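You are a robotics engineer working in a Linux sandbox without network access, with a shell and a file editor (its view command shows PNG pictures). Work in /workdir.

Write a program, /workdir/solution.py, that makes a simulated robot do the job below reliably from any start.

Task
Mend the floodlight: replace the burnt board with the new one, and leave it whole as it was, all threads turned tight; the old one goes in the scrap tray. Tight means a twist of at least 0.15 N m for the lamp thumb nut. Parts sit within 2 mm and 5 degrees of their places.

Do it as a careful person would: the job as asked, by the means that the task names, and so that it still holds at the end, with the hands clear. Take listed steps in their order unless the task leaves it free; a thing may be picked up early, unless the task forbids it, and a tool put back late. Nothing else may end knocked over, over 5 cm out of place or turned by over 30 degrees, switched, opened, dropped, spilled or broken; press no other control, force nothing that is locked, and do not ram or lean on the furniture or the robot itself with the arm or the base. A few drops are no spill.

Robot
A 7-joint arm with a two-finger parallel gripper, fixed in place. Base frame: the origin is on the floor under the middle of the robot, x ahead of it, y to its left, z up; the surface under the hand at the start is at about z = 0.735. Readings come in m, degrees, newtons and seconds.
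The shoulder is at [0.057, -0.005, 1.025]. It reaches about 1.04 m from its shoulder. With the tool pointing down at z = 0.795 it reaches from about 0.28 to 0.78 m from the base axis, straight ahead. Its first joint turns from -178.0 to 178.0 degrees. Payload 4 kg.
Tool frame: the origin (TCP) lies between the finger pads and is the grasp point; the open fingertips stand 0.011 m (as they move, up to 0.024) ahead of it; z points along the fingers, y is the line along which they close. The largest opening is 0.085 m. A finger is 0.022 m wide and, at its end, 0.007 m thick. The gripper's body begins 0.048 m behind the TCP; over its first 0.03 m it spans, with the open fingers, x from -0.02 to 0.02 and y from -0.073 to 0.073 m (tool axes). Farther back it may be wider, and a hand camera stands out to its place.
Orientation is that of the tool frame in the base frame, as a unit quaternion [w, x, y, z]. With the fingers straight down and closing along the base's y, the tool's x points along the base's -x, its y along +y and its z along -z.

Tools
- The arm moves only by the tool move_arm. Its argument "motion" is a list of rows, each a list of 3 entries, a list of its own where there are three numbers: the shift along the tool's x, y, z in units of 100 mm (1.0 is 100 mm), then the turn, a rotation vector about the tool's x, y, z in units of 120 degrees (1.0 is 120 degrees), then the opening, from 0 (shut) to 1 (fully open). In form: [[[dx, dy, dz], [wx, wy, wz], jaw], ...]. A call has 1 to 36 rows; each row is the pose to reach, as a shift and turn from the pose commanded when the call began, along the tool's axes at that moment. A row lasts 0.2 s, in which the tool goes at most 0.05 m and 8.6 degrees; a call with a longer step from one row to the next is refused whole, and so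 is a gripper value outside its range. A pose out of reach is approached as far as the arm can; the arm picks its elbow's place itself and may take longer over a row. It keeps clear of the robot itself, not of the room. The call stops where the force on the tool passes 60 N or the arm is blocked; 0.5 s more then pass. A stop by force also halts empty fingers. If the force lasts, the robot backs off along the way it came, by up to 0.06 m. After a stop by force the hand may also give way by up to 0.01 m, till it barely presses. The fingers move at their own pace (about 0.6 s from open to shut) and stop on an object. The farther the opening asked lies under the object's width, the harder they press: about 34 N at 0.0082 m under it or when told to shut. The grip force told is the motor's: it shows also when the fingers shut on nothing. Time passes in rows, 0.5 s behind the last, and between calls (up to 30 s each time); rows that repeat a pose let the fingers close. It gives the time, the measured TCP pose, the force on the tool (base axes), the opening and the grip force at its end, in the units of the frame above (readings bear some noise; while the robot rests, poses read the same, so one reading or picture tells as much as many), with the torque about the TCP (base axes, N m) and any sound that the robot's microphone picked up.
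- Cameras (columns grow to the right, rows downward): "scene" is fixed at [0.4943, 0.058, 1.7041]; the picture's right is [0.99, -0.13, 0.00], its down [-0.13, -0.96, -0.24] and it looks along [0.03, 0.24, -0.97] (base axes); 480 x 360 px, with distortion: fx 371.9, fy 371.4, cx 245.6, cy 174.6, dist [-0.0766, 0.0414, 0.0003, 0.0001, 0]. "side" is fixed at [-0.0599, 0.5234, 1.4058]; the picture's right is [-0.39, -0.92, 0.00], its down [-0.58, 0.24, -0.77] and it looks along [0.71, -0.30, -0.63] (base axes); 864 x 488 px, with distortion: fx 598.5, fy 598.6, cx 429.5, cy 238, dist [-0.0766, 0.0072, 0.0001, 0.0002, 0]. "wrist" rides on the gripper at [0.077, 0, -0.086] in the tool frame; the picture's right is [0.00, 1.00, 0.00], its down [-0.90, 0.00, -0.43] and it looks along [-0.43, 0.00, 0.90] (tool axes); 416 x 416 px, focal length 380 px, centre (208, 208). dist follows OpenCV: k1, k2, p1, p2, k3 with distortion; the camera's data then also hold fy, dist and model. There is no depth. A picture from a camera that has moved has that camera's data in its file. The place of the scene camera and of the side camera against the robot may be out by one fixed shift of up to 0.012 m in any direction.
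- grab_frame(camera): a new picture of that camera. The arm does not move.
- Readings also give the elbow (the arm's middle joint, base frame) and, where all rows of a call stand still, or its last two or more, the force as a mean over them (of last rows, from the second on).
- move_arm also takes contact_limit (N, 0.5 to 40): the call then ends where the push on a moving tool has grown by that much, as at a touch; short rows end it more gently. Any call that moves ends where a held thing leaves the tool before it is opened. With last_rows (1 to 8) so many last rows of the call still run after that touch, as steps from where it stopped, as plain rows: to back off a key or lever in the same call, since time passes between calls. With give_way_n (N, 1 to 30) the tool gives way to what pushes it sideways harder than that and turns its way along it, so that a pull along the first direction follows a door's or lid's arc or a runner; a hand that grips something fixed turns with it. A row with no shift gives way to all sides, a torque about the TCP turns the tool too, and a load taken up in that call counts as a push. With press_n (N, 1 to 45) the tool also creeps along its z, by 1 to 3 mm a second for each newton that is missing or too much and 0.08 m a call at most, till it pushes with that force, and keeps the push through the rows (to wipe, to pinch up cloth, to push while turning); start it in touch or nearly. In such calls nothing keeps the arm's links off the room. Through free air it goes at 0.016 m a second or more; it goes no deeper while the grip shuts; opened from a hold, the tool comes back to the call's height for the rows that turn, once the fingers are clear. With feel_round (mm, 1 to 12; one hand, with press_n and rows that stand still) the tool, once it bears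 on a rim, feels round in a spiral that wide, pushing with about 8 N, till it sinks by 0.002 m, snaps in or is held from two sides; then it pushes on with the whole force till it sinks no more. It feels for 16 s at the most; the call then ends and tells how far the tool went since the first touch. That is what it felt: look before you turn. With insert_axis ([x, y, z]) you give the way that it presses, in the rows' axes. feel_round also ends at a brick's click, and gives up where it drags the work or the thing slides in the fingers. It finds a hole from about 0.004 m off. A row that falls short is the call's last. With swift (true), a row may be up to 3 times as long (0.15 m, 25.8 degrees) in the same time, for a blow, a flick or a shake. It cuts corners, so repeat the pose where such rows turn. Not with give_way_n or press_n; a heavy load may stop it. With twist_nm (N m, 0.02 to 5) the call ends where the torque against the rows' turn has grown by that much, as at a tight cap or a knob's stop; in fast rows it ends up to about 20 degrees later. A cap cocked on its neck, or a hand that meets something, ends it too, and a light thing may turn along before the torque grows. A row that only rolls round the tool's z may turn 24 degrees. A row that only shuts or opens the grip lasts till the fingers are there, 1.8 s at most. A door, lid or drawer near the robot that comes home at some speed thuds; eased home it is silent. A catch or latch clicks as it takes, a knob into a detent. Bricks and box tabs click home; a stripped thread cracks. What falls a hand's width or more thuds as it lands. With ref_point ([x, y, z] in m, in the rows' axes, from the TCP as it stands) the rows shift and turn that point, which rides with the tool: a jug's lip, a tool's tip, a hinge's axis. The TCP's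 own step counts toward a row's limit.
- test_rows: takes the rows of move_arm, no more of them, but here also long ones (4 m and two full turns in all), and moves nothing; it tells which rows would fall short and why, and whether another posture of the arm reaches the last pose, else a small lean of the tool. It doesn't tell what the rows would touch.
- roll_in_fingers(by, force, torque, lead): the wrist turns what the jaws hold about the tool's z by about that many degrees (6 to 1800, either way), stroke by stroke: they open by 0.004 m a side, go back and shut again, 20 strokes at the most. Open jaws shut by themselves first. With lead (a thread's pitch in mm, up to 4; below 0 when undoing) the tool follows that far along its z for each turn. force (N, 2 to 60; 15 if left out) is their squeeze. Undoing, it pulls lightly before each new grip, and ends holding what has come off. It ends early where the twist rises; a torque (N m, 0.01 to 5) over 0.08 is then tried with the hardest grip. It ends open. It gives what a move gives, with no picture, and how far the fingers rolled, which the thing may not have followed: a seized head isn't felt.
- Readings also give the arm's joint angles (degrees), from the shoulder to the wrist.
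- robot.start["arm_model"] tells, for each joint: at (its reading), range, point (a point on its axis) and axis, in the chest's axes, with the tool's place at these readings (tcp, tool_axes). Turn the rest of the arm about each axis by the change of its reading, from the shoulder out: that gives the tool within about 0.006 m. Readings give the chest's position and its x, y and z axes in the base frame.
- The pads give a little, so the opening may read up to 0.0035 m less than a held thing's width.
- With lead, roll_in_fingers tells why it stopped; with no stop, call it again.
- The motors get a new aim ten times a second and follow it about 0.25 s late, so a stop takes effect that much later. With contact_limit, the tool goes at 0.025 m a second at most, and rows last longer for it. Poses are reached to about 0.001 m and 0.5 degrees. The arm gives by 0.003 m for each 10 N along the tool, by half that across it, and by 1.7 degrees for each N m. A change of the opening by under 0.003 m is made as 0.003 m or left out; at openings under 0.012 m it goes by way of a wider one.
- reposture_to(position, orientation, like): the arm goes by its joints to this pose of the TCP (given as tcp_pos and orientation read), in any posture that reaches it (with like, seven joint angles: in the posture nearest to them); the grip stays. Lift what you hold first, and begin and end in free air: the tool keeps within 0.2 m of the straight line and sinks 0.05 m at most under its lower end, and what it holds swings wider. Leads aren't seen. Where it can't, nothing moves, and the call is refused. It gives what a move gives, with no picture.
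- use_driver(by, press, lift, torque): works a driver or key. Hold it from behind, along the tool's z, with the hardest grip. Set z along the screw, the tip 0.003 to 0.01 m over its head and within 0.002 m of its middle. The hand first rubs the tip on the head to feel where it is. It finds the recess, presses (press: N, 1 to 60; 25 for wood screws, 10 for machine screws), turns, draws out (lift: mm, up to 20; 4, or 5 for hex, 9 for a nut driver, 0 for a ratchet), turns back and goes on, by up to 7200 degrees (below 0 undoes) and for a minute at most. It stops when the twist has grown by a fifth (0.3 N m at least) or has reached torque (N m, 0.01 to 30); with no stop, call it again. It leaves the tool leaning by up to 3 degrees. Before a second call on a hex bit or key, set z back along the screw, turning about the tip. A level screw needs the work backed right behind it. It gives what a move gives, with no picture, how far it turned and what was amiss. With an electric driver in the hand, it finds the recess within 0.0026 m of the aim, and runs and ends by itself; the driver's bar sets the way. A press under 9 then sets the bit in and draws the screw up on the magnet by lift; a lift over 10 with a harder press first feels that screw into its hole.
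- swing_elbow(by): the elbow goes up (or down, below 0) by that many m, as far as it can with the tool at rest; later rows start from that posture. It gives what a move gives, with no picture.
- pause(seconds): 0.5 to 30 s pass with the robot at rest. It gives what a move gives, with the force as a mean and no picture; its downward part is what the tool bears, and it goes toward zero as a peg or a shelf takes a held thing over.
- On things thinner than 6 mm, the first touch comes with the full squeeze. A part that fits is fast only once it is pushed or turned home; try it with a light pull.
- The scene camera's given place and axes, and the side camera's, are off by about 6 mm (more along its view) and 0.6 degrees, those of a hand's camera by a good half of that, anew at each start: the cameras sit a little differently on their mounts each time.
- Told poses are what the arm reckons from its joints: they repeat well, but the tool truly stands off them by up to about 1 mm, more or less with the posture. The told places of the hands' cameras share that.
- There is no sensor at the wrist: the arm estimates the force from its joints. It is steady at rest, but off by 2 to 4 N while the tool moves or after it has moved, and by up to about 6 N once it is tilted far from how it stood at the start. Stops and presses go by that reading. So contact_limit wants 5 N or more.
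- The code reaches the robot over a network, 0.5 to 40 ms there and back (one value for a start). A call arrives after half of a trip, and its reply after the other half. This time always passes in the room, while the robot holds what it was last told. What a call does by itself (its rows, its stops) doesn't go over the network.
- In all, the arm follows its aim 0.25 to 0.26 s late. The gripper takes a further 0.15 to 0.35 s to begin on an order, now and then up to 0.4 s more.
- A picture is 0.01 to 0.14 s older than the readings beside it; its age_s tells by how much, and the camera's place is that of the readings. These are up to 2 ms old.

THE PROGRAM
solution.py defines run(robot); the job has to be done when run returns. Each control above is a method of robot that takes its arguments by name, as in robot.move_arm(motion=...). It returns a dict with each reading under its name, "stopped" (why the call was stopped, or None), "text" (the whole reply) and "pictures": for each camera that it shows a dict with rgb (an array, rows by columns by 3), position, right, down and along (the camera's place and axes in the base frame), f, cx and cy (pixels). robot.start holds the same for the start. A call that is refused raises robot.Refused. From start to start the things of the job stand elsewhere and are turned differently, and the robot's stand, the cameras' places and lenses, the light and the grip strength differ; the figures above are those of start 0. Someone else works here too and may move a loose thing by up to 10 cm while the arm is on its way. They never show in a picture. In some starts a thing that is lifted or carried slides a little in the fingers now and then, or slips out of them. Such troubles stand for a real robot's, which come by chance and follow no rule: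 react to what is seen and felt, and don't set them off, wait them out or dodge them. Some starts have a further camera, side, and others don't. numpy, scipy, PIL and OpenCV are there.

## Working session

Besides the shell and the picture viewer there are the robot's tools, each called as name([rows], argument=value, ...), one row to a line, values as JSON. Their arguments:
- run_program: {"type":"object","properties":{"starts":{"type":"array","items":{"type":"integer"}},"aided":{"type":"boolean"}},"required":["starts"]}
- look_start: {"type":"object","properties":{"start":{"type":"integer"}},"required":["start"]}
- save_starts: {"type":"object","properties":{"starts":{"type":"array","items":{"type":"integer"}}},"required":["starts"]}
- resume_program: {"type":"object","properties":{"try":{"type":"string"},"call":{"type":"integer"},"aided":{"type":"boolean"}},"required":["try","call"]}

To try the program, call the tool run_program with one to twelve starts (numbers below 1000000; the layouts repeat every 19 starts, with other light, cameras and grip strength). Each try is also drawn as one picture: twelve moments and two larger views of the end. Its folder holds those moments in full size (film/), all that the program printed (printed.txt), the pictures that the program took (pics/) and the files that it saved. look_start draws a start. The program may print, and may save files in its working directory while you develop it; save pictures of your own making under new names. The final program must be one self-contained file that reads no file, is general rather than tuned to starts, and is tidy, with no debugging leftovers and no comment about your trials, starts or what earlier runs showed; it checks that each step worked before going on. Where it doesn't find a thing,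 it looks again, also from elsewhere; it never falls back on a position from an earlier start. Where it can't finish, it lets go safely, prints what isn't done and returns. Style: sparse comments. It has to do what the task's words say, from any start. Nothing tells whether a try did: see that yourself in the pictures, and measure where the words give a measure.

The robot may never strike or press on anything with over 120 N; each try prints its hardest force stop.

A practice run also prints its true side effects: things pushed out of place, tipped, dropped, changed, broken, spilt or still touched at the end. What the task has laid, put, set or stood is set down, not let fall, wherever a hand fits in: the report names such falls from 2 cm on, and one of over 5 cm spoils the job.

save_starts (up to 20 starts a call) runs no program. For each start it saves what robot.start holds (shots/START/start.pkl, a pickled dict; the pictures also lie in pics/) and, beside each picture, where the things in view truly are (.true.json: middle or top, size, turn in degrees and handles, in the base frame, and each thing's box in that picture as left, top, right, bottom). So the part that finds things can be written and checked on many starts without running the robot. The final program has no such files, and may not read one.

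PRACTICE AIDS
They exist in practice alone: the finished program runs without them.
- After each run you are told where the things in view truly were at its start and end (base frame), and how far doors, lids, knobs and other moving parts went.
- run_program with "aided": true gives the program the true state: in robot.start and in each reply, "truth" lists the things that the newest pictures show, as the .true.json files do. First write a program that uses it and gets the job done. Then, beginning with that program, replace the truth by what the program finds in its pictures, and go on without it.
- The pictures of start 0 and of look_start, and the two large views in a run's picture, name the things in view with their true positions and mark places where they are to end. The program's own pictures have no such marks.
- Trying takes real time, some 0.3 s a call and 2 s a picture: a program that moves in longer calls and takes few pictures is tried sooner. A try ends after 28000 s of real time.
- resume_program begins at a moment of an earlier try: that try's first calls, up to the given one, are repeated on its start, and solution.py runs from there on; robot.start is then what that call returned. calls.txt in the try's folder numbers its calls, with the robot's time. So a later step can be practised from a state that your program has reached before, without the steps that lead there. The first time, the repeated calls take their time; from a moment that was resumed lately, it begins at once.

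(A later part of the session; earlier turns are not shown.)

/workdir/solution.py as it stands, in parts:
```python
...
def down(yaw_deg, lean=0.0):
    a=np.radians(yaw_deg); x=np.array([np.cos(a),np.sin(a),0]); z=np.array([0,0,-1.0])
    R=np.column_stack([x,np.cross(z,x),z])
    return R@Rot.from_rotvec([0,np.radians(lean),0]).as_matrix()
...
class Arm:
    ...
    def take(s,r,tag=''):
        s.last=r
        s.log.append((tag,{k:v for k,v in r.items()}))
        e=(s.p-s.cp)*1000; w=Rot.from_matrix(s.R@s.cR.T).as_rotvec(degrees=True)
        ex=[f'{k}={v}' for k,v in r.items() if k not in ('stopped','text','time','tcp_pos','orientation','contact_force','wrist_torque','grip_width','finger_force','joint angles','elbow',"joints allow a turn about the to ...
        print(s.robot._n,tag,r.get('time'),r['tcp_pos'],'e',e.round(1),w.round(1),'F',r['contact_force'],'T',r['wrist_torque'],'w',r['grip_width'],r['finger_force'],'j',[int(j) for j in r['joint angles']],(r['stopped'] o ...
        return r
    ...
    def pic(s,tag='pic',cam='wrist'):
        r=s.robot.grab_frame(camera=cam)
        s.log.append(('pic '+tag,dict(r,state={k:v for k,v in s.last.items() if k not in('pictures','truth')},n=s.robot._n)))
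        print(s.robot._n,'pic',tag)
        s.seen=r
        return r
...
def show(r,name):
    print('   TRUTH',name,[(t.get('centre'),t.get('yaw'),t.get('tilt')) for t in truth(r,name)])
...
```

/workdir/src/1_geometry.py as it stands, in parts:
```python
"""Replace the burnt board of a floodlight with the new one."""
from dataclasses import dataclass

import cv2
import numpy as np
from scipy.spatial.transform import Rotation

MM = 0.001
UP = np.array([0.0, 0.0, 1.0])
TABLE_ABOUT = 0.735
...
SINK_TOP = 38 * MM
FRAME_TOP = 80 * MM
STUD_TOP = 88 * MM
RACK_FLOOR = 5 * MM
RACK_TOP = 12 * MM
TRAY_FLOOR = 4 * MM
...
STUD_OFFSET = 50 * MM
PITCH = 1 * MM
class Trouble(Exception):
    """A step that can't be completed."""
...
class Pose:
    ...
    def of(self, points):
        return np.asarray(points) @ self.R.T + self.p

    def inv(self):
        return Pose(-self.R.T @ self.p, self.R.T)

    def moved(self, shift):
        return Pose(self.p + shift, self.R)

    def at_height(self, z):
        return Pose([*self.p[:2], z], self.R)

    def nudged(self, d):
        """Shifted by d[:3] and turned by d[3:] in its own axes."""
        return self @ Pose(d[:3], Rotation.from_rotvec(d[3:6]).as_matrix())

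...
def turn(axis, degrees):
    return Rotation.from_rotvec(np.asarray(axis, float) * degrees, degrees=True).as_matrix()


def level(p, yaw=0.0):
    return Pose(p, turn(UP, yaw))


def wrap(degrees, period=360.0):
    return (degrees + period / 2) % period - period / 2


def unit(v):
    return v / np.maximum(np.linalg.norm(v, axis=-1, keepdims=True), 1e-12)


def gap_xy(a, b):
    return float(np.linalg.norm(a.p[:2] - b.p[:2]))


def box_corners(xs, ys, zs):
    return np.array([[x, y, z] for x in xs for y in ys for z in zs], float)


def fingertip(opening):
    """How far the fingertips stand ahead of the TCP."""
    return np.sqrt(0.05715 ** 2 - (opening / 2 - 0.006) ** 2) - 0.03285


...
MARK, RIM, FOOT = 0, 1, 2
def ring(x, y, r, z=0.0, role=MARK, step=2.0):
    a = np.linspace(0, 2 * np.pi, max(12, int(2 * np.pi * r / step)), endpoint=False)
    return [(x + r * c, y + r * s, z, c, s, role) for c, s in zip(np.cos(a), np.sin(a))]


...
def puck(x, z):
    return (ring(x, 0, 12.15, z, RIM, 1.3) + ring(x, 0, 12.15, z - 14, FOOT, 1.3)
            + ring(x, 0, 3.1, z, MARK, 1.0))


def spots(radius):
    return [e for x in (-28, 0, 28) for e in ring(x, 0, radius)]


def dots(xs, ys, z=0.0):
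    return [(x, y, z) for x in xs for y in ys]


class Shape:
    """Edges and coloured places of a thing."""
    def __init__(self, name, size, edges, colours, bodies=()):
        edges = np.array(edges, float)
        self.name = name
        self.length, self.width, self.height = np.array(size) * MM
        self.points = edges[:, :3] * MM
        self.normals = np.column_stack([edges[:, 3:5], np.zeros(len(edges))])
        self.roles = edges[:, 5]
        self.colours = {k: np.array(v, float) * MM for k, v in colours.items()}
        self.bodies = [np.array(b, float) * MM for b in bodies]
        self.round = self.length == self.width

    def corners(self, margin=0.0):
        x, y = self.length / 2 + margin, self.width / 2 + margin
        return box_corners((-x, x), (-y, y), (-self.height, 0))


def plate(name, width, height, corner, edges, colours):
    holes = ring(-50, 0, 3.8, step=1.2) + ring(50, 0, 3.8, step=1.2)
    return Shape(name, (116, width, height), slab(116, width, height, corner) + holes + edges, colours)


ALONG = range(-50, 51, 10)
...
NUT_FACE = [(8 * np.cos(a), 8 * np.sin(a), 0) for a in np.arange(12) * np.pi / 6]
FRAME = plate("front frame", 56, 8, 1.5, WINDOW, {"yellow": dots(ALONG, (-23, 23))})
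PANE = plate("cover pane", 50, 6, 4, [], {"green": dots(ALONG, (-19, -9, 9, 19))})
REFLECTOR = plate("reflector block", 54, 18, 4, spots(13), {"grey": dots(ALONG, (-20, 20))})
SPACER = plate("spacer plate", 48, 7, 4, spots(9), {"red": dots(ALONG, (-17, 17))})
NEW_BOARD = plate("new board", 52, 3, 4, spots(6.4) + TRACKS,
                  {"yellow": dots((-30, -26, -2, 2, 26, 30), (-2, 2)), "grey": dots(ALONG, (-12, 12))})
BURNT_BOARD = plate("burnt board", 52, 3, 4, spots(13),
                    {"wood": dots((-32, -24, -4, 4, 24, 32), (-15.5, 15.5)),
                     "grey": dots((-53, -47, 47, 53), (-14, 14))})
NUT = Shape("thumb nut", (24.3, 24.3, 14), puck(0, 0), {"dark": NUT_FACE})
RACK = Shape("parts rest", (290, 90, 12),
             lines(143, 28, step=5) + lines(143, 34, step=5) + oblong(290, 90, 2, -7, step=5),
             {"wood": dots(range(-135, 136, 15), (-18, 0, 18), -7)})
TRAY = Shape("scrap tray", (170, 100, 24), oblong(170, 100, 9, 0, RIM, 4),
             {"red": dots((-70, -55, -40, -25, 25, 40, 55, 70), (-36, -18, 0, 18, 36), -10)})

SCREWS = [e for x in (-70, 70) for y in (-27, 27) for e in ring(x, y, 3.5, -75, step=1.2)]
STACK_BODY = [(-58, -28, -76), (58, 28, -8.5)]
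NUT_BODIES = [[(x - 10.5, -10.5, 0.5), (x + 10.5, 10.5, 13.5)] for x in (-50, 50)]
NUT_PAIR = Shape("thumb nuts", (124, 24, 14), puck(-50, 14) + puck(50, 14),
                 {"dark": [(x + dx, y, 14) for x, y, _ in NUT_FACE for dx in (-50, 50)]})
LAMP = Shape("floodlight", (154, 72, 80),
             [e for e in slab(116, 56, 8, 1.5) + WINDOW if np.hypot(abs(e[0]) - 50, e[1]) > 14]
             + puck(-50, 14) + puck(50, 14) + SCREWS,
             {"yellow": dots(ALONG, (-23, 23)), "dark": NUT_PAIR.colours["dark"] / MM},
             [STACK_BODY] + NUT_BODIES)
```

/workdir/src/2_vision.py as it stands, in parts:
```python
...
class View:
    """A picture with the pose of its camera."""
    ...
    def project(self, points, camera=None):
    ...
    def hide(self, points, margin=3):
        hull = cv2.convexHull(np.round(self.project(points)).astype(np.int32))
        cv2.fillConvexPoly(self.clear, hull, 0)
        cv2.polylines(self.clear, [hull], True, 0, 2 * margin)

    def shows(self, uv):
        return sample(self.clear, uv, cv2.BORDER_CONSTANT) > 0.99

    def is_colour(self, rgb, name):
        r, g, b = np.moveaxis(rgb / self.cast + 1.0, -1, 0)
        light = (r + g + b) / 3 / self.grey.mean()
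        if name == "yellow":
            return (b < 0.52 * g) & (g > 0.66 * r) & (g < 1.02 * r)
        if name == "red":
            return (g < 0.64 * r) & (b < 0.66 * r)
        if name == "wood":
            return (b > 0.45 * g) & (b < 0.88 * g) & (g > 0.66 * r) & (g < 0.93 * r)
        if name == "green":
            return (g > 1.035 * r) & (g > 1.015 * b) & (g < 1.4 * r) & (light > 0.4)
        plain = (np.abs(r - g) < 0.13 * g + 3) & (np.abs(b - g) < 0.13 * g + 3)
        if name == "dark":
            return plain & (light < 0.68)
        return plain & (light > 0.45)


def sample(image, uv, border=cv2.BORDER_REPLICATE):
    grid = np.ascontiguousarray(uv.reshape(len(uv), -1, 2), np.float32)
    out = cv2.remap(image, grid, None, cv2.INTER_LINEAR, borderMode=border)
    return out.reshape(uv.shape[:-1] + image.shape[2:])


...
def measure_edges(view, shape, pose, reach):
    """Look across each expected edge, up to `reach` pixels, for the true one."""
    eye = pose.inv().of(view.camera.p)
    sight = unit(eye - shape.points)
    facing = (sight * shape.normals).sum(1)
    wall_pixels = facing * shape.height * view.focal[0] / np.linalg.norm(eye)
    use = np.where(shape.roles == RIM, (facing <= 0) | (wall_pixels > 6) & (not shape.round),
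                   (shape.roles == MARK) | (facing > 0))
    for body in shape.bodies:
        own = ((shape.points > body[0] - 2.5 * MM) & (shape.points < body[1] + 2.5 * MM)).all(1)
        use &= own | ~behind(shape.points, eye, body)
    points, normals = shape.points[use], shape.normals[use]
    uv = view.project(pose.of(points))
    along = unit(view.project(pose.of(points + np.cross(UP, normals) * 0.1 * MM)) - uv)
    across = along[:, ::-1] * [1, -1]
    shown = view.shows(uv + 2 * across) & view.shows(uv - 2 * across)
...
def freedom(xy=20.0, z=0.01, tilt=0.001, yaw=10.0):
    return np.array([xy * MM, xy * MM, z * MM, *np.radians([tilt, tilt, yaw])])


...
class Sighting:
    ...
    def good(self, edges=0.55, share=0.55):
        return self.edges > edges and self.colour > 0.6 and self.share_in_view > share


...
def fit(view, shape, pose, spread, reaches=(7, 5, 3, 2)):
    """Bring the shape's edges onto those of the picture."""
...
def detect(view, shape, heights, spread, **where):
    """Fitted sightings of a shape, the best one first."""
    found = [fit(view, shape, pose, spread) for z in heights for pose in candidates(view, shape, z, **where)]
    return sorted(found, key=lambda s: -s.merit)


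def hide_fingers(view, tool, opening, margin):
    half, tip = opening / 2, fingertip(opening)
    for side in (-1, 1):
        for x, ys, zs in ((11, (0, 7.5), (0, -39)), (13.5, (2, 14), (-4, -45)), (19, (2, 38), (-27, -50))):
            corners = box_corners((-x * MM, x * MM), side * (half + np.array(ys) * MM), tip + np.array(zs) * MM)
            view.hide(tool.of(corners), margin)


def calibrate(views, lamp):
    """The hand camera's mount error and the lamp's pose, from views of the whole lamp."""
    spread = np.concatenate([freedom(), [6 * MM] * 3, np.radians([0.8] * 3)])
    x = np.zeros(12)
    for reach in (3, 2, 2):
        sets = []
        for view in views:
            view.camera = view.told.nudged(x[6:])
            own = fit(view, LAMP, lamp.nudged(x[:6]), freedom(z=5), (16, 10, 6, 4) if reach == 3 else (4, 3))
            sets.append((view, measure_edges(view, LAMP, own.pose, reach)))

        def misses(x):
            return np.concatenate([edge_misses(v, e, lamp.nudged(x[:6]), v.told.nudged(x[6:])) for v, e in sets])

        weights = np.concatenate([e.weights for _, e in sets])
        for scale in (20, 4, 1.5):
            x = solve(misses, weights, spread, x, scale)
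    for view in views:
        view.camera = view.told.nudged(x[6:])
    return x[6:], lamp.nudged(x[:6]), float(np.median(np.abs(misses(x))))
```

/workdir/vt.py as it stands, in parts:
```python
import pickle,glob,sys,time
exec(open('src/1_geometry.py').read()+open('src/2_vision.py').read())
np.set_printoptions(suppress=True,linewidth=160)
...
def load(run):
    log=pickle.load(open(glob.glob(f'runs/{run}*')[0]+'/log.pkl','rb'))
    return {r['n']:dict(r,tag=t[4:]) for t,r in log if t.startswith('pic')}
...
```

```bash
cd /workdir; grep -E "^(2[1-9]|3[0-9]|4[0-4]|6[5-9]|7[0-9]|8[0-4]) " runs/004_start1/printed.txt | cut -c1-175; grep -E "^(1[2-9]|2[0-9]|3[0-3]|10[5-9]|11[01]) " runs/005_start1/printed.txt | cut -c1-220
```

```text
21 go 20.6 [0.5767, 0.2937, 0.8692] e [ 0.2  0.2 -0.8] [-0.1  0.   0.1] F [0.2, 1.2, 2.1] T [-0.09, -0.06, 0.26] w 0.0403 0.1 j [10, 54, -42, 66, 35, 71, 83] 
22 go 21.6 [0.5414, 0.329, 0.87] e [0.3 0.1 0. ] [-0.3 -0.   0.1] F [0.4, 0.5, 1.8] T [-0.08, 0.01, 0.03] w 0.0356 0.1 j [14, 52, -42, 69, 34, 70, 78] 
23 pic nut
24 roll 25.4 [0.5413, 0.3295, 0.87] e [0.2 0.6 0. ] [ 0.2 -0.3  0.1] F [0.6, 0.7, -0.4] T [-0.11, 0.16, 0.22] w 0.0356 0.0 j [61, 56, 60, 72, -47, 76, -90] 
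25 go 26.7 [0.5414, 0.3291, 0.8406] e [ 0.3  0.2 -0.4] [ 0.2 -0.2  0.2] F [0.3, -0.6, 1.0] T [0.04, 0.21, 0.15] w 0.0356 0.1 j [61, 58, 58, 74, -49, 73, -89] 
26 pic nut
27 grip 27.8 [0.5406, 0.3288, 0.8409] e [-0.5 -0.1 -0.1] [ 0.2 -0.2 -0.3] F [-1.9, -0.9, 1.8] T [0.13, 0.22, 0.17] w 0.0241 28.2 j [61, 57, 58, 74, -49, 73, -89] 
28 break 28.9 [0.5407, 0.3288, 0.8409] e [-0.4 -0.1 -0.1] [ 0.2  0.  -0.2] F [-2.7, -0.9, 2.4] T [0.13, 0.23, 0.1] w 0.0241 28.0 j [60, 57, 57, 74, -48, 73, -87] 
29 break 30.0 [0.5407, 0.3289, 0.8409] e [-0.4  0.  -0.1] [-0.1  0.1 -0.3] F [-2.7, 0.2, 1.2] T [-0.03, 0.15, 0.09] w 0.0241 28.1 j [60, 57, 57, 73, -47, 73, -84] 
30 break 31.1 [0.5407, 0.3288, 0.8409] e [-0.4 -0.1 -0.1] [ 0.1  0.1 -0.1] F [-1.4, -1.0, 0.0] T [0.04, 0.19, -0.24] w 0.0241 27.6 j [60, 57, 56, 73, -47, 73, -81] 
31 break 32.2 [0.5407, 0.3288, 0.8409] e [-0.4 -0.1 -0.1] [0.2 0.3 0.1] F [-2.3, -0.1, 2.2] T [-0.01, 0.27, -0.25] w 0.0241 28.2 j [60, 57, 55, 73, -46, 72, -78] 
32 roll 32.9 [0.5407, 0.3288, 0.8409] e [-0.4 -0.1 -0.1] [ 0.3  0.2 -0. ] F [-2.2, -0.6, 2.5] T [0.08, 0.13, 0.08] w 0.0241 27.3 j [59, 56, 54, 73, -45, 72, -67] 
33 pull 33.6 [0.5407, 0.3288, 0.8409] e [-0.4 -0.1 -2.6] [0.3 0.2 0.1] F [-2.0, -0.9, -0.5] T [0.2, 0.13, 0.06] w 0.0241 28.4 j [59, 56, 54, 73, -46, 72, -67] 
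34 roll 37.9 [0.5406, 0.3288, 0.8417] e [-0.5 -0.1 -1.8] [ 0.1 -0.1  0.4] F [-5.7, 0.6, -3.9] T [0.13, 0.0, 0.19] w 0.0241 28.0 j [7, 63, -63, 71, 55, 76, 132] 
35 pic stroke
36 grip 39.8 [0.5409, 0.3287, 0.842] e [-0.2 -0.2 -1.5] [ 0.  -0.1  0.9] F [-0.5, -0.1, 0.4] T [0.06, 0.06, 0.27] w 0.0328 0.1 j [7, 63, -62, 71, 54, 76, 133] 
37 roll 44.6 [0.5414, 0.3294, 0.8436] e [0.3 0.5 0.1] [ 0.1 -0.2 -0.1] F [-0.3, 1.2, 1.4] T [-0.3, 0.07, 0.06] w 0.0328 0.1 j [63, 60, 65, 74, -54, 77, -87] 
38 go 45.5 [0.5417, 0.3291, 0.8416] e [ 0.6  0.2 -0.2] [ 0.1 -0.2  0.1] F [0.3, 2.1, 1.4] T [-0.39, 0.11, 0.03] w 0.0328 0.0 j [63, 60, 64, 74, -54, 77, -87] 
39 grip 46.6 [0.5408, 0.3292, 0.8414] e [-0.3  0.3 -0.4] [ 0.  -0.2  0.1] F [-1.9, 0.9, 2.4] T [-0.32, 0.13, 0.05] w 0.0245 27.4 j [63, 60, 64, 74, -54, 77, -87] 
40 pull 47.3 [0.5408, 0.3292, 0.8414] e [-0.3  0.3 -2.9] [-0.1 -0.1  0.1] F [-1.5, 1.1, -4.6] T [-0.25, 0.12, 0.02] w 0.0245 28.2 j [63, 60, 64, 74, -54, 77, -87] 
41 roll 51.9 [0.5409, 0.3291, 0.8421] e [-0.2  0.2 -2.2] [ 0.  -0.2  0. ] F [-2.7, 1.4, -5.4] T [-0.07, 0.17, 0.1] w 0.0245 27.7 j [6, 65, -67, 71, 59, 78, 130] 
42 grip 54.1 [0.5411, 0.3291, 0.8424] e [-0.   0.2 -1.9] [ 0.2 -0.3  0.5] F [0.7, 0.5, 2.0] T [0.05, 0.31, 0.13] w 0.0331 0.1 j [6, 65, -67, 71, 59, 78, 131] 
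43 roll 59.0 [0.5412, 0.3292, 0.8443] e [0.1 0.3 0. ] [ 0.  -0.2  0.1] F [1.1, 0.6, 1.5] T [-0.09, 0.2, -0.09] w 0.0331 0.0 j [61, 58, 60, 73, -49, 74, -89] 
44 go 59.7 [0.5411, 0.3288, 0.8421] e [-0.  -0.1 -0.5] [ 0.  -0.2  0.2] F [1.1, 0.6, 1.9] T [-0.22, 0.25, 0.02] w 0.0331 0.1 j [61, 58, 59, 74, -49, 74, -89] 
65 roll 107.5 [0.5409, 0.3289, 0.8457] e [-0.2  0.  -1.8] [ 0.1 -0.1  0. ] F [-4.8, 0.8, -5.5] T [-0.05, 0.11, -0.04] w 0.0238 27.3 j [6, 65, -68, 71, 59, 79, 130] 
66 grip 109.6 [0.5411, 0.3289, 0.8459] e [-0.   0.  -1.6] [ 0.2 -0.2  0.3] F [0.9, 0.2, 1.7] T [0.08, 0.28, 0.2] w 0.0328 0.1 j [6, 65, -68, 71, 59, 79, 131] 
67 roll 114.2 [0.5417, 0.3289, 0.8482] e [0.6 0.  0.7] [ 0.  -0.3 -0.1] F [1.5, 0.5, -0.3] T [0.07, 0.28, 0.2] w 0.0328 0.1 j [64, 61, 68, 73, -56, 79, -86] 
68 go 114.9 [0.5416, 0.3289, 0.8455] e [ 0.5  0.  -0.3] [ 0.  -0.2  0.2] F [0.8, 1.2, 0.9] T [-0.02, 0.02, 0.2] w 0.0328 0.0 j [63, 61, 67, 73, -56, 79, -86] 
69 grip 116.0 [0.5408, 0.3289, 0.8456] e [-0.3  0.  -0.2] [-0.1 -0.1  0.2] F [-1.4, 0.1, 1.6] T [0.09, 0.08, 0.25] w 0.0245 28.1 j [63, 61, 67, 74, -56, 79, -86] 
70 pull 116.7 [0.5409, 0.3289, 0.8456] e [-0.2  0.  -2.7] [-0.1 -0.1  0.2] F [-1.6, 0.3, -2.6] T [0.09, 0.06, 0.26] w 0.0245 28.1 j [63, 61, 67, 73, -56, 79, -86] 
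71 roll 121.2 [0.5409, 0.3289, 0.8463] e [-0.2  0.  -2. ] [0.1 0.  0.3] F [-6.4, 3.1, -6.0] T [-0.36, -0.22, 0.22] w 0.0245 27.4 j [6, 65, -68, 70, 59, 79, 131] 
72 pic stroke
73 test 121.9 [0.5409, 0.3289, 0.8463] e [-0.2  0.  -5.3] [0.1 0.  0.4] F [-5.1, 4.0, -10.7] T [-0.36, -0.28, 0.27] w 0.0245 27.8 j [6, 65, -68, 70, 59, 79, 131] 
74 go 122.6 [0.5409, 0.3289, 0.8463] e [-0.2  0.  -1.3] [0.1 0.  0.4] F [-6.5, 2.6, -4.3] T [-0.41, -0.2, 0.27] w 0.0245 28.2 j [6, 65, -68, 70, 59, 79, 131] 
75 grip 124.5 [0.5412, 0.3289, 0.8468] e [ 0.1  0.  -0.8] [0.  0.  0.6] F [1.0, 2.0, 1.2] T [-0.25, 0.26, 0.28] w 0.0331 0.0 j [6, 65, -68, 70, 58, 79, 131] 
76 roll 129.2 [0.5414, 0.3294, 0.8474] e [ 0.3  0.5 -0.2] [ 0.1 -0.1 -0.1] F [0.0, 0.3, 0.1] T [0.09, 0.16, 0.22] w 0.0331 0.1 j [63, 61, 68, 73, -56, 79, -86] 
77 go 129.9 [0.5415, 0.329, 0.8469] e [0.4 0.1 0.3] [0.1 0.1 0.1] F [0.1, 0.2, 0.1] T [0.09, 0.19, 0.14] w 0.0331 0.0 j [63, 61, 67, 73, -56, 79, -86] 
78 grip 131.0 [0.5409, 0.329, 0.8471] e [-0.2  0.1  0.5] [ 0.1  0.2 -0.1] F [-1.5, 0.1, 0.9] T [0.01, 0.25, 0.07] w 0.0245 27.6 j [63, 61, 67, 73, -56, 79, -86] 
79 pull 131.7 [0.541, 0.329, 0.8471] e [-0.1  0.1 -2. ] [-0.   0.3 -0. ] F [-2.2, 0.2, -3.4] T [0.02, 0.23, 0.08] w 0.0245 28.0 j [63, 61, 67, 73, -56, 79, -86] 
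80 roll 136.2 [0.5409, 0.3302, 0.8488] e [-0.2  1.3 -0.3] [0.3 0.6 0.4] F [-0.7, 1.9, 1.2] T [-0.1, 0.15, 0.22] w 0.0241 27.8 j [7, 65, -68, 69, 58, 80, 131] 
81 pic stroke
82 test 136.9 [0.5414, 0.3294, 0.8521] e [ 0.3  0.5 -0.3] [-0.3 -0.1  0. ] F [-0.8, 0.6, 0.5] T [-0.09, 0.14, 0.16] w 0.0241 28.1 j [7, 64, -68, 70, 58, 80, 131] 
83 go 137.6 [0.5412, 0.3293, 0.865] e [0.1 0.4 0. ] [-0.3 -0.1  0. ] F [0.5, 1.0, 0.5] T [-0.2, 0.09, 0.07] w 0.0241 27.7 j [7, 63, -68, 69, 57, 81, 131] 
84 pic nutheld
12 pic nutheld
13 go 498.6 [0.5415, 0.3286, 0.8524] e [ 0.4 -0.3 -0.6] [0.1 0.1 0. ] F [-0.6, 1.5, 1.4] T [-0.11, -0.17, 0.23] w 0.0241 27.8 j [11, 56, -50, 70, 42, 71, 139] 
14 settle 499.5 [0.5416, 0.3286, 0.8526] e [ 0.7 -0.4 -0.8] [0.1 0.1 0. ] F [-0.6, 1.4, 1.5] T [-0.09, -0.16, 0.23] w 0.0241 27.8 j [11, 56, -50, 70, 42, 71, 139] 
15 settle 500.4 [0.5406, 0.3285, 0.8529] e [ 0.  -0.7 -0.8] [0.1 0.1 0. ] F [0.4, 1.3, 1.2] T [-0.12, -0.05, 0.2] w 0.0241 28.0 j [11, 56, -50, 70, 42, 71, 138] 
16 settle 501.4 [0.5406, 0.3297, 0.8526] e [-0.4  0.2 -1.2] [0.1 0.1 0. ] F [0.7, 1.0, 0.6] T [-0.07, -0.02, 0.25] w 0.0241 27.7 j [11, 56, -50, 70, 42, 71, 138] 
17 settle 502.3 [0.5419, 0.3288, 0.8538] e [ 0.6 -0.1 -0.2] [0.1 0.1 0. ] F [0.1, 1.9, 0.7] T [-0.26, -0.01, 0.21] w 0.0241 27.4 j [11, 56, -50, 70, 42, 71, 139] 
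18 pic nuthover
19 land 505.0 [0.5413, 0.3292, 0.8466] e [-0.   0.3  4.6] [0.2 0.2 0. ] F [-0.1, 1.1, 2.1] T [-0.18, 0.05, 0.09] w 0.0238 27.3 j [11, 57, -49, 70, 42, 70, 138] stopped in row 11: the force on the tool changed by as much 
20 pic nutland
21 press 505.8 [0.5413, 0.3292, 0.8466] e [0.2 0.3 1.8] [0.2 0.2 0. ] F [-0.9, 0.3, 5.5] T [-0.19, 0.08, 0.09] w 0.0238 27.5 j [11, 57, -49, 70, 42, 70, 138] 
22 roll 510.7 [0.5408, 0.3294, 0.8458] e [-0.3  0.5  1. ] [ 0.2 -0.1 -0.2] F [0.3, 1.0, 2.2] T [-0.12, 0.3, 0.1] w 0.0238 28.0 j [62, 58, 61, 73, -51, 75, -89] 
23 pic stroke
24 test 511.4 [0.5408, 0.3294, 0.8458] e [-0.3  0.5 -4. ] [ 0.2  0.  -0.1] F [3.1, 3.2, -5.4] T [-0.04, 0.24, 0.12] w 0.0238 28.2 j [62, 58, 61, 73, -51, 75, -89] 
25 test 512.1 [0.5408, 0.3294, 0.8458] e [-0.3  0.5  0. ] [ 0.2  0.  -0.1] F [1.4, 2.7, 0.6] T [-0.1, 0.29, 0.11] w 0.0238 29.1 j [62, 58, 61, 73, -50, 75, -89] 
26 grip 513.0 [0.5412, 0.3287, 0.8462] e [ 0.1 -0.2  0.4] [ 0.2  0.  -0.1] F [1.0, 0.5, -0.3] T [-0.16, 0.3, 0.04] w 0.0328 0.2 j [62, 58, 61, 73, -50, 75, -89] 
27 roll 518.3 [0.5414, 0.3292, 0.8466] e [0.3 0.3 0.8] [ 0.  -0.2 -0.1] F [1.0, 0.2, 0.6] T [0.0, 0.32, 0.04] w 0.0328 0.0 j [6, 65, -69, 70, 60, 80, 129] 
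28 go 519.0 [0.5413, 0.3291, 0.8466] e [0.2 0.2 0.8] [ 0.  -0.1 -0.1] F [1.0, 0.2, 0.6] T [0.0, 0.31, 0.04] w 0.0328 0.0 j [6, 65, -69, 70, 60, 80, 129] 
29 grip 520.1 [0.5413, 0.329, 0.8466] e [0.2 0.1 0.8] [ 0.  -0.1 -0.1] F [0.9, 0.1, 0.8] T [-0.02, 0.35, 0.02] w 0.0245 28.0 j [6, 65, -69, 70, 60, 80, 129] 
30 press 520.9 [0.5413, 0.329, 0.8466] e [0.2 0.1 2.6] [ 0.  -0.1 -0.1] F [0.2, -0.7, 4.5] T [-0.01, 0.4, 0.04] w 0.0245 27.9 j [6, 65, -69, 70, 60, 80, 129] 
31 roll 525.4 [0.5408, 0.3295, 0.8455] e [-0.3  0.6  1.5] [ 0.  -0.2 -0.2] F [-2.4, -0.8, 3.4] T [-0.04, -0.04, -0.05] w 0.0245 27.6 j [63, 60, 65, 73, -54, 77, -87] 
32 pic stroke
33 grip 526.3 [0.541, 0.3297, 0.8451] e [-0.1  0.8  1.1] [ 0.  -0.2 -0.2] F [-0.4, 0.4, 1.7] T [-0.07, -0.11, 0.01] w 0.0331 0.0 j [63, 60, 65, 73, -53, 77, -87] 
105 creep 646.5 [0.5417, 0.3284, 0.8449] e [ 0.6 -0.5  0.8] [-0.2 -0.2  0.1] F [1.1, 2.1, 1.6] T [-0.21, -0.17, 0.05] w 0.0241 8.9 j [5, 71, -79, 70, 69, 87, 78] 
106 creep 647.8 [0.5409, 0.3285, 0.8452] e [-0.2 -0.4  1.1] [0.2 0.2 0.3] F [-3.0, 0.1, 1.3] T [-0.07, 0.09, 0.16] w 0.0245 10.2 j [5, 70, -78, 70, 67, 85, 67] 
107 pic stroke
108 creep 650.0 [0.541, 0.3284, 0.8453] e [-0.1 -0.5  1.2] [-0.2  0.2  0.1] F [0.1, 0.9, 2.4] T [-0.27, 0.33, 0.04] w 0.0245 9.3 j [5, 69, -76, 70, 66, 85, 55] 
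109 pic stroke
110 RIF 664.2 [0.5407, 0.3286, 0.8452] e [-0.4 -0.3  1.1] [-0.  -0.1 -5.6] F [1.4, 2.0, 1.4] T [-0.38, 0.36, 0.04] w 0.0371 0.0 j [6, 67, -72, 71, 63, 82, 51] the twist at the wrist rose to the torque asked for fingers r
111 pic stroke
```

```bash
cd /workdir; python3 - <<'E'
import re
s=open('src/1_geometry.py').read()
s=s.replace('''    return (ring(x, 0, 12.15, z, RIM, 1.3) + ring(x, 0, 12.15, z - 14, FOOT, 1.3)
            + ring(x, 0, 3.1, z, MARK, 1.0))''','''    return (ring(x, 0, 12.35, z, RIM, 1.3) + ring(x, 0, 12.35, z - 9.5, FOOT, 1.3)
            + ring(x, 0, 3.1, z, MARK, 1.0))''')
s=s.replace('''        self.round = self.length == self.width
''','''        self.round = self.length == self.width
        self.wall = 0.0 if self.round else -self.points[self.roles == FOOT, 2].min(initial=0.0)
''')
s=s.replace('spots(6.4)','spots(6.2)').replace('BURNT_BOARD = plate("burnt board", 52, 3, 4, spots(13),','BURNT_BOARD = plate("burnt board", 52, 3, 4, spots(12.5),')
s=s.replace('ring(x, y, 3.5, -75, step=1.2)','ring(x, y, 3.5, -74.2, step=1.2)')
s=s.replace('(24.3, 24.3, 14)','(24.4, 24.4, 14)')
open('src/1_geometry.py','w').write(s)
s=open('src/2_vision.py').read()
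s=s.replace('''facing * shape.height * view''','''facing * shape.wall * view''').replace('''(facing <= 0) | (wall_pixels > 6) & (not shape.round),
                   (shape.roles == MARK) | (facing > 0))''','''(facing <= 0) | (wall_pixels > 6), (shape.roles == MARK) | (facing > 0))''')
open('src/2_vision.py','w').write(s)
E
cat > t7.py <<'E'
from vt import *
import json
for s in range(19):
    d=pickle.load(open(f'shots/{s}/start.pkl','rb'))
    T={t['name']:t for t in json.load(open(f'shots/{s}/pics/000_scene.true.json'))['things']}
    tp=np.array(T['front frame']['centre'][:2]) if 'front frame' in T else None
    o=f"{s} tcp{d['tcp_pos']} q{d['orientation']} sh{d['chest position']} L{tp}"
    for k,p in d['pictures'].items():
        t=time.time(); v=View(p); ss=detect(v,LAMP,[0.815],freedom(z=5))
        o+=f'\n    {k} {time.time()-t:.1f}s '+' '.join(f"[{np.linalg.norm(x.pose.p[:2]-tp)*1000 if tp is not None else -1:.0f}mm m{x.merit:.2f} e{x.edges:.2f} c{x.colour:.2f}]" for x in ss[:3])
    print(o)
E
python3 t7.py
```

```text
0 tcp[0.4502, 0.0937, 1.1183] q[0.0, 0.0, 1.0, 0.0] sh[0.0001, 0.0001, 1.0247] L[0.541 0.258]
    scene 3.1s [15mm m0.00 e0.97 c0.00] [241mm m0.00 e0.51 c0.00] [578mm m0.00 e0.36 c0.00]
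    wrist 1.4s [1mm m0.77 e0.85 c0.91] [17mm m0.17 e0.52 c0.32] [51mm m0.15 e0.40 c0.38]
    side 4.6s [5mm m0.80 e0.87 c0.92] [3mm m0.46 e0.62 c0.75] [214mm m0.20 e0.56 c0.36]
1 tcp[0.3051, 0.3438, 1.0729] q[0.0, 0.0, 1.0, 0.0] sh[0.0001, -0.0001, 1.0249] L[0.576 0.293]
    scene 3.3s [9mm m0.00 e0.94 c0.00] [269mm m0.00 e0.51 c0.00] [371mm m0.00 e0.30 c0.00]
    wrist 1.0s [6mm m0.95 e0.95 c1.00] [20mm m0.25 e0.66 c0.38] [7mm m0.15 e0.39 c0.38]
    side 4.4s [12mm m0.86 e0.99 c0.88] [7mm m0.27 e0.72 c0.38] [40mm m0.13 e0.62 c0.21]
2 tcp[0.1097, 0.3597, 1.0976] q[0.0, 0.0, 1.0, 0.0] sh[0.0, -0.0002, 1.0247] L[0.4   0.329]
    scene 2.8s [316mm m0.05 e0.60 c0.09] [11mm m0.00 e0.91 c0.00] [315mm m0.00 e0.50 c0.00]
    wrist 1.2s [6mm m0.82 e0.86 c0.95] [57mm m0.18 e0.51 c0.36] [16mm m0.06 e0.45 c0.12]
    side 5.0s [6mm m0.97 e0.97 c1.00] [14mm m0.39 e0.67 c0.58] [30mm m0.03 e0.64 c0.04]
3 tcp[0.139, 0.4382, 1.0223] q[0.0, 0.0, 1.0, 0.0] sh[0.0001, 0.0001, 1.0247] L[0.541 0.329]
    scene 2.8s [10mm m0.04 e0.97 c0.05] [43mm m0.02 e0.48 c0.05] [287mm m0.00 e0.51 c0.00]
    wrist 0.6s [194mm m0.00 e0.23 c0.00] [347mm m0.00 e0.21 c0.00] [336mm m0.00 e0.21 c0.00]
    side 4.9s [15mm m0.46 e0.85 c0.55] [16mm m0.42 e0.85 c0.50] [122mm m0.00 e0.54 c0.00]
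4 tcp[0.2984, 0.3304, 1.0626] q[0.0, 0.0, 1.0, 0.0] sh[0.0001, -0.0002, 1.0247] L[0.47 0.4 ]
    scene 2.3s [308mm m0.06 e0.61 c0.09] [299mm m0.05 e0.51 c0.09] [8mm m0.00 e0.91 c0.00]
    wrist 0.8s [2mm m0.90 e0.99 c0.91] [48mm m0.23 e0.54 c0.42] [47mm m0.15 e0.37 c0.41]
    side 3.8s [5mm m0.97 e0.97 c1.00] [18mm m0.24 e0.72 c0.33] [292mm m0.10 e0.46 c0.21]
5 tcp[0.2962, 0.3534, 1.0434] q[0.0, 0.0, 1.0, 0.0] sh[-0.0001, -0.0, 1.0248] L[0.4 0.4]
    scene 4.6s [16mm m0.00 e0.92 c0.00] [338mm m0.00 e0.55 c0.00] [294mm m0.00 e0.34 c0.00]
    wrist 0.7s [2mm m0.99 e0.99 c1.00] [16mm m0.19 e0.58 c0.33] [15mm m0.19 e0.56 c0.33]
    side 5.9s [6mm m0.97 e0.97 c1.00] [14mm m0.39 e0.67 c0.58] [292mm m0.12 e0.51 c0.23]
6 tcp[0.2025, 0.3171, 1.1029] q[0.0, 0.0, 1.0, 0.001] sh[0.0, -0.0001, 1.0248] L[0.435 0.435]
    scene 4.1s [311mm m0.06 e0.62 c0.09] [3mm m0.00 e0.90 c0.00] [294mm m0.00 e0.65 c0.00]
    wrist 1.2s [5mm m0.88 e0.97 c0.91] [61mm m0.11 e0.61 c0.18] [11mm m0.09 e0.56 c0.17]
    side 4.1s [6mm m0.84 e0.87 c0.96] [19mm m0.31 e0.62 c0.50] [279mm m0.20 e0.63 c0.32]
7 tcp[0.2953, 0.3528, 1.0397] q[-0.001, 0.0, 1.0, 0.0] sh[0.0001, 0.0002, 1.0247] L[0.47 0.4 ]
    scene 2.7s [296mm m0.08 e0.62 c0.14] [300mm m0.05 e0.58 c0.09] [20mm m0.00 e0.94 c0.00]
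    wrist 0.7s [4mm m0.88 e0.97 c0.91] [53mm m0.21 e0.52 c0.41] [51mm m0.16 e0.54 c0.29]
    side 6.2s [7mm m0.68 e0.91 c0.75] [21mm m0.30 e0.71 c0.42] [9mm m0.21 e0.71 c0.29]
8 tcp[0.4989, 0.1704, 1.1142] q[0.0, 0.0, 1.0, 0.0] sh[0.0001, -0.0001, 1.0248] L[0.541 0.258]
    scene 3.1s [6mm m0.17 e0.95 c0.18] [25mm m0.03 e0.60 c0.05] [268mm m0.00 e0.50 c0.00]
    wrist 1.3s [3mm m0.88 e0.88 c1.00] [260mm m0.25 e0.47 c0.54] [259mm m0.20 e0.55 c0.36]
    side 6.3s [10mm m0.59 e0.95 c0.62] [9mm m0.58 e0.93 c0.62] [24mm m0.00 e0.62 c0.00]
9 tcp[0.4457, -0.1115, 1.0961] q[0.0, -0.001, 1.0, 0.0] sh[0.0002, -0.0, 1.0248] L[0.541 0.258]
    scene 3.2s [4mm m0.04 e0.96 c0.05] [48mm m0.03 e0.59 c0.05] [22mm m0.02 e0.53 c0.05]
    wrist 1.3s [579mm m0.00 e0.20 c0.00] [256mm m0.00 e0.22 c0.00] [593mm m0.00 e0.20 c0.00]
    side 4.5s [1mm m0.67 e0.95 c0.71] [180mm m0.33 e0.61 c0.54] [14mm m0.04 e0.53 c0.08]
10 tcp[0.404, 0.138, 1.0446] q[0.0, 0.0, 1.0, 0.0] sh[0.0001, 0.0, 1.0248] L[0.435 0.364]
    scene 3.4s [5mm m0.18 e0.97 c0.18] [19mm m0.03 e0.71 c0.05] [286mm m0.00 e0.58 c0.00]
    wrist 0.6s [456mm m0.00 e0.19 c0.00] [441mm m0.00 e0.19 c0.00] [210mm m0.00 e0.25 c0.00]
    side 6.4s [10mm m0.62 e0.94 c0.67] [58mm m0.14 e0.51 c0.27] [47mm m0.09 e0.52 c0.17]
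11 tcp[0.485, -0.0301, 1.0863] q[0.001, 0.001, 1.0, 0.0] sh[-0.0001, -0.0001, 1.0248] L[0.506 0.364]
    scene 3.5s [14mm m0.09 e0.97 c0.09] [8mm m0.03 e0.56 c0.05] [223mm m0.00 e0.57 c0.00]
    wrist 1.0s [625mm m0.00 e0.18 c0.00] [607mm m0.00 e0.17 c0.00] [281mm m0.00 e0.15 c0.00]
    side 5.0s [10mm m0.98 e0.98 c1.00] [11mm m0.98 e0.98 c1.00] [199mm m0.20 e0.56 c0.36]
12 tcp[0.238, 0.3934, 1.0637] q[0.0, 0.0, 1.0, 0.0] sh[0.0001, 0.0, 1.0248] L[0.47 0.4 ]
    scene 3.2s [18mm m0.00 e0.99 c0.00] [210mm m0.00 e0.57 c0.00] [254mm m0.00 e0.28 c0.00]
    wrist 0.8s [2mm m0.93 e0.98 c0.95] [12mm m0.32 e0.64 c0.50] [50mm m0.18 e0.43 c0.41]
    side 5.3s [5mm m0.68 e0.86 c0.79] [11mm m0.39 e0.58 c0.67] [213mm m0.22 e0.60 c0.36]
13 tcp[0.2439, 0.366, 1.0504] q[0.0, -0.001, 1.0, 0.0] sh[0.0001, -0.0001, 1.0248] L[0.506 0.293]
    scene 4.8s [21mm m0.00 e0.96 c0.00] [333mm m0.00 e0.64 c0.00] [333mm m0.00 e0.37 c0.00]
    wrist 0.7s [5mm m0.83 e0.83 c1.00] [11mm m0.18 e0.40 c0.46] [30mm m0.14 e0.49 c0.29]
    side 4.1s [7mm m0.94 e0.94 c1.00] [17mm m0.22 e0.66 c0.33] [17mm m0.10 e0.63 c0.17]
14 tcp[0.4593, 0.0055, 1.1193] q[0.0, 0.001, 1.0, 0.001] sh[0.0001, -0.0001, 1.0248] L[0.506 0.435]
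    scene 3.1s [13mm m0.00 e0.94 c0.00] [167mm m0.00 e0.53 c0.00] [446mm m0.00 e0.40 c0.00]
    wrist 1.3s [311mm m0.00 e0.14 c0.00] [658mm m0.00 e0.16 c0.00] [362mm m0.00 e0.33 c0.00]
    side 5.2s [6mm m0.74 e0.98 c0.75] [13mm m0.24 e0.72 c0.33] [1449mm m0.00 e0.31 c0.00]
15 tcp[0.1244, 0.4429, 1.0512] q[0.0, -0.001, 1.0, 0.001] sh[-0.0, 0.0001, 1.0246] L[0.506 0.435]
    scene 3.4s [9mm m0.09 e0.96 c0.09] [271mm m0.05 e0.51 c0.09] [13mm m0.03 e0.58 c0.05]
    wrist 0.7s [56mm m0.14 e0.44 c0.32] [75mm m0.00 e0.40 c0.00] [92mm m0.00 e0.33 c0.00]
    side 4.8s [3mm m0.96 e0.96 c1.00] [10mm m0.92 e0.92 c1.00] [224mm m0.09 e0.49 c0.18]
16 tcp[0.4655, 0.0645, 1.0614] q[0.0, -0.002, 1.0, -0.001] sh[0.0001, 0.0, 1.0248] L[0.612 0.329]
    scene 3.1s [10mm m0.00 e0.93 c0.00] [195mm m0.00 e0.64 c0.00] [490mm m0.00 e0.45 c0.00]
    wrist 0.7s [446mm m0.00 e0.23 c0.00] [107mm m0.00 e0.23 c0.00] [112mm m0.00 e0.22 c0.00]
    side 4.3s [6mm m0.73 e0.97 c0.75] [8mm m0.52 e0.70 c0.75] [203mm m0.21 e0.58 c0.36]
17 tcp[0.4782, 0.1312, 1.0742] q[0.0, 0.0, 1.0, 0.0] sh[0.0, -0.0002, 1.0247] L[0.541 0.47 ]
    scene 3.2s [281mm m0.03 e0.64 c0.05] [15mm m0.00 e0.94 c0.00] [390mm m0.00 e0.27 c0.00]
    wrist 0.9s [556mm m0.00 e0.17 c0.00] [255mm m0.00 e0.24 c0.00] [230mm m0.00 e0.22 c0.00]
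    side 4.3s [7mm m0.93 e0.97 c0.95] [239mm m0.33 e0.61 c0.54] [15mm m0.16 e0.48 c0.33]
18 tcp[0.4455, 0.1146, 1.0553] q[0.0, 0.0, 1.0, 0.0] sh[-0.0, -0.0, 1.0249] L[0.47  0.258]
    scene 2.2s [271mm m0.02 e0.54 c0.05] [6mm m0.00 e0.98 c0.00] [258mm m0.00 e0.59 c0.00]
    wrist 0.8s [2mm m0.95 e0.95 c1.00] [46mm m0.21 e0.55 c0.38] [46mm m0.16 e0.47 c0.33]
    side 4.1s [6mm m0.76 e0.87 c0.88] [14mm m0.38 e0.60 c0.62] [222mm m0.37 e0.64 c0.58]
```

```bash
cd /workdir; cat > src/3_arm.py <<'E'
# ---------------------------------------------------------------- arm and hand camera

FINGERS_DOWN = np.diag([1.0, -1.0, -1.0])
WIDE_OPEN = 85 * MM


class Slipped(Trouble):
    """The held thing has left the fingers."""


def downward(p, yaw):
    return Pose(p, turn(UP, yaw) @ FINGERS_DOWN)


class Arm:
    """Moves in the base frame. `aim` is the commanded pose, from which all rows start."""

    def __init__(self, robot):
        self.robot = robot
        self.reply = robot.start
        self.aim = self.tool
        self.jaw = WIDE_OPEN
        self.load = None
        model = robot.start["arm_model"]
        chest = Pose(robot.start["chest position"], np.transpose(robot.start["chest axes"]))
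        base, shoulder, _, elbow, _, wrist, _ = chest.of(model["point"])
        self.shoulder = np.array([*base[:2], shoulder[2]])
        self.reach = norm(elbow - self.shoulder) + norm(wrist - elbow) - 8 * MM
        self.hand_length = norm(chest.of(model["tcp"]) - wrist)

    @property
    def tool(self):
        w, x, y, z = self.reply["orientation"]
        return Pose(self.reply["tcp_pos"], Rotation.from_quat([x, y, z, w]).as_matrix())

    @property
    def opening(self):
        return self.reply["grip_width"]

    def azimuth(self, pose):
        x, y, _ = pose.p - self.shoulder
        return np.degrees(np.arctan2(y, x))

    def bearing(self, pose):
        """The tool's yaw, counted so that it doesn't wrap within the last joint's range."""
        return self.azimuth(pose) + wrap(pose.yaw - self.azimuth(pose))

    def handy(self, pose):
        """A symmetric thing's pose, the way round that suits the wrist."""
        if abs(wrap(pose.yaw - self.azimuth(pose) - 70)) <= 90:
            return pose
        return pose @ level((0, 0, 0), 180)

    def reaches(self, pose):
        return norm(pose.of([0, 0, -self.hand_length]) - self.shoulder) <= self.reach

    def leaned(self, pose, pivot=0.0):
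        """The tool leaned outward as far as the reach needs, about a point ahead of the TCP."""
        point = pose.of([0, 0, pivot])
        axis = unit(np.cross(point - self.shoulder, UP))
        for degrees in np.arange(0, 25, 0.25):
            R = turn(axis, degrees) @ pose.R
            lean = Pose(point - pivot * R[:, 2], R)
            if self.reaches(lean):
                return lean
        raise Trouble("the place is out of reach")

    def pulled_in(self, pose):
        inward = unit((self.shoulder - pose.p) * [1, 1, 0]) * 3 * MM
        for _ in range(300):
            if self.reaches(pose):
                break
            pose = pose.moved(inward)
        return pose

    def path(self, start, goal, stride):
        spin = self.bearing(goal) - self.bearing(start)
        rest = Rotation.from_matrix((turn(UP, spin) @ start.R).T @ goal.R).as_rotvec(degrees=True)
        n = int(max(norm(goal.p - start.p) / stride, (abs(spin) + norm(rest)) / 8)) + 1
        return [(Pose(start.p + t * (goal.p - start.p), turn(UP, t * spin) @ start.R @ turn(rest, t)), self.jaw)
                for t in np.arange(1, n + 1) / n]

    def rolling(self, start, degrees, jaw):
        """Rows that only roll the tool; positive is the way that drives a nut down."""
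        n = int(np.ceil(abs(degrees) / 23.99))
        return [(start @ level((0, 0, 0), degrees * k / n), jaw) for k in range(1, n + 1)]

    def run(self, rows, **options):
        """Go through rows of (pose, opening); False if something stopped the arm."""
        for first in range(0, len(rows), 36):
            start, motion, turned = self.aim, [], np.zeros(3)
            for self.aim, self.jaw in rows[first:first + 36]:
                step = start.inv() @ self.aim
                short = Rotation.from_matrix(step.R).as_rotvec(degrees=True)
                turned = min(short, short - 360 * unit(short), key=lambda w: norm(w - turned))
                motion.append([(step.p / 0.1).tolist(), (turned / 120).tolist(),
                               float(np.clip(self.jaw / WIDE_OPEN, 0, 1))])
            goal, self.aim = self.aim, start
            self.reply = self.robot.move_arm(motion=motion, **options)
            stopped = self.reply["stopped"]
            if not stopped:
                self.aim = goal
            elif "row's line" in stopped:
                way = unit(goal.p - start.p)
                self.aim = start.moved(way * ((self.tool.p - start.p) @ way))
            else:
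                self.aim = self.tool
            if self.load and not self.holds(self.load):
                lost, self.load = self.load, None
                raise Slipped(f"the {lost.name} slipped out of the fingers")
            if stopped:
                return False
        return True

    def holds(self, shape):
        return -3.5 * MM < self.opening - shape.width < 2.0 * MM

    def go(self, goal, jaw=None):
        """A straight move through free air."""
        goal = self.leaned(goal)
        if jaw is not None:
            self.jaw = jaw
        for _ in range(3):
            rows = self.path(self.aim, goal, 0.025 if self.load else 0.04)
            if not self.run(rows + rows[-1:]):
                continue
            miss = goal.inv() @ self.tool
            if norm(miss.p) < 1.6 * MM and Rotation.from_matrix(miss.R).magnitude() < np.radians(0.8):
                return
            self.aim = self.tool
        if norm(goal.p - self.tool.p) > 5 * MM:
            raise Trouble("the arm can't get where it has to")

    def feel_to(self, z, limit=6, gentle=8 * MM):
        """Straight up or down until something is met; returns the way left to go."""
        for _ in range(4):
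            before, way = self.tool.p[2], z - self.aim.p[2]
            near = self.aim.at_height(z - np.clip(way, -gentle, gentle))
            rows = self.path(self.aim, near, 10 * MM) + self.path(near, near.at_height(z), 1 * MM)
            if self.run(rows, contact_limit=limit):
                return 0.0
            if abs(self.tool.p[2] - before) < 0.8 * MM:
                break
        return abs(self.tool.p[2] - z)

    def grip(self, jaw):
        self.run([(self.aim, jaw)])

    def tighten(self, degrees, torque):
        """Turn the nut between the fingers; True once the twist has reached the torque."""
        self.reply = self.robot.roll_in_fingers(by=degrees, force=20, torque=torque, lead=PITCH / MM)
        self.aim, self.jaw = self.tool, self.opening
        return "torque asked" in (self.reply["stopped"] or "")

    def raise_elbow(self):
        self.reply = self.robot.swing_elbow(by=0.3)


class Eye:
    """The hand camera."""

    def __init__(self, robot, arm):
        self.robot, self.arm = robot, arm
        self.mount = arm.tool.inv() @ View(robot.start["pictures"]["wrist"]).told
        self.error = None
        self.cast = None

    def look(self):
        view = View(self.robot.grab_frame(camera="wrist")["pictures"]["wrist"], self.cast)
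        view.tool = view.told @ self.mount.inv()
        if self.error is not None:
            view.camera = view.told.nudged(self.error)
        hide_fingers(view, view.tool, self.arm.opening, 10 if self.error is None else 3)
        return view

    def viewpoint(self, p, z, yaw):
        """The tool pose at height z that has the point p in view, clear of the fingers."""
        ahead = (z - p[2] - self.mount.p[2]) * np.tan(np.radians(20)) - self.mount.p[0]
        return self.arm.pulled_in(downward(p, yaw).nudged([ahead, 0, 0, 0, 0, 0]).at_height(z))


E
cat > src/4_job.py <<'E'
# ---------------------------------------------------------------- the bench

TRAVEL = 135 * MM
OVERVIEW = 250 * MM
LOOSE = freedom(z=10, tilt=6)


@dataclass(eq=False)
class Part:
    shape: Shape
    seat: Pose          # its place on the lamp
    pose: Pose          # where it was last known to be
    tips: float         # how far over its underside the fingertips end
    hold: Pose = None   # its pose in the tool frame while it is held
    spot: Pose = None   # where it is to be parked


class Bench:
    """Finds the things on the table and remembers where they are."""

    def __init__(self, robot):
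        self.robot = robot
        self.arm = Arm(robot)
        self.eye = Eye(robot, self.arm)
        self.table = TABLE_ABOUT
        self.lamp = self.rack = self.tray = self.bare = None
        self.parts = []

    def travel(self, goal, jaw=None):
        """Up, across above everything on the bench, and down."""
        arm, safe = self.arm, self.table + TRAVEL
        if gap_xy(arm.aim, goal) > 6 * MM or abs(wrap(goal.yaw - arm.aim.yaw)) > 6:
            if arm.aim.p[2] < safe - 5 * MM:
                arm.go(arm.aim.at_height(safe))
            if goal.p[2] < safe - 5 * MM:
                arm.go(goal.at_height(safe), jaw)
        arm.go(goal, jaw)

    def look_at(self, p, height, yaw):
        self.travel(self.eye.viewpoint(p, self.table + height, yaw), None if self.arm.load else WIDE_OPEN)
        return self.eye.look()

    def looks_around(self, guess):
        """Views of the guessed place from several sides, then of the rest of the bench."""
        places = [guess.p] + [self.lamp.of([x, y, -FRAME_TOP]) for x, y in ((0, 0), (0.2, 0), (-0.2, 0), (0, 0.12))]
        for p in places:
            for side in (70, -20, -110):
                yield self.look_at(p, OVERVIEW, self.arm.azimuth(Pose(p)) + side)

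    def find_lamp(self):
        arm, top = self.arm, self.table + FRAME_TOP
        home = arm.aim
        guesses = [s for picture in self.robot.start["pictures"].values()
                   for s in detect(View(picture), LAMP, [top], freedom(z=5))]
        for side in (130, 75, 20, -35, -90, -145, None):
            guesses = sorted((s for s in guesses if s.edges > 0.6 and s.share_in_view > 0.4), key=lambda s: -s.edges)
            for guess in guesses[:3]:
                pose = arm.handy(guess.pose.at_height(top))
                arm.go(self.eye.viewpoint(pose.p, max(home.p[2], self.table + 0.32), pose.yaw))
                view = self.eye.look()
                for seen in detect(view, LAMP, [top], freedom(z=5), near=pose.p, radius=0.12)[:1]:
                    if seen.good(0.68):
                        self.lamp = arm.handy(seen.pose.at_height(top))
                        self.eye.cast = view.cast
                        return
            if side is not None:
                arm.go(downward(home.p, arm.azimuth(home) + side))
                fixed = View(self.robot.grab_frame(camera="scene")["pictures"]["scene"])
                guesses = [s for view in (self.eye.look(), fixed) for s in detect(view, LAMP, [top], freedom(z=5))]
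        raise Trouble("the floodlight can't be found")

    def measure_lamp(self):
        """Views from three sides tell the lamp's place and the camera's error; a touch tells the height."""
        arm, views = self.arm, []
        for height, sides in ((OVERVIEW, (0, -90, -180)), (TRAVEL, (-180, -90, 0))):
            for side in sides:
                arm.go(downward(self.lamp.p, self.lamp.yaw + side).at_height(self.table + height))
                if side == -90 and height == OVERVIEW:
                    arm.raise_elbow()
                views.append(self.eye.look())
        _, lamp, _ = calibrate(views, self.lamp)
        opening = 40 * MM
        touch = downward(lamp.p + UP * fingertip(opening), lamp.yaw)
        arm.go(touch.moved(UP * 22 * MM), opening)
        if not arm.feel_to(touch.p[2] - 10 * MM, gentle=18 * MM):
            raise Trouble("the floodlight's frame isn't where it was seen")
        top = arm.tool.p[2] - fingertip(arm.opening)
        self.table = top - FRAME_TOP
        arm.go(touch.at_height(self.table + TRAVEL))
        self.eye.error, lamp, residual = calibrate(views, lamp.at_height(top))
        if residual > 1.2:
            raise Trouble("the views of the floodlight don't agree")
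        self.lamp = level(lamp.at_height(top).p, lamp.yaw)
        return views[:3]

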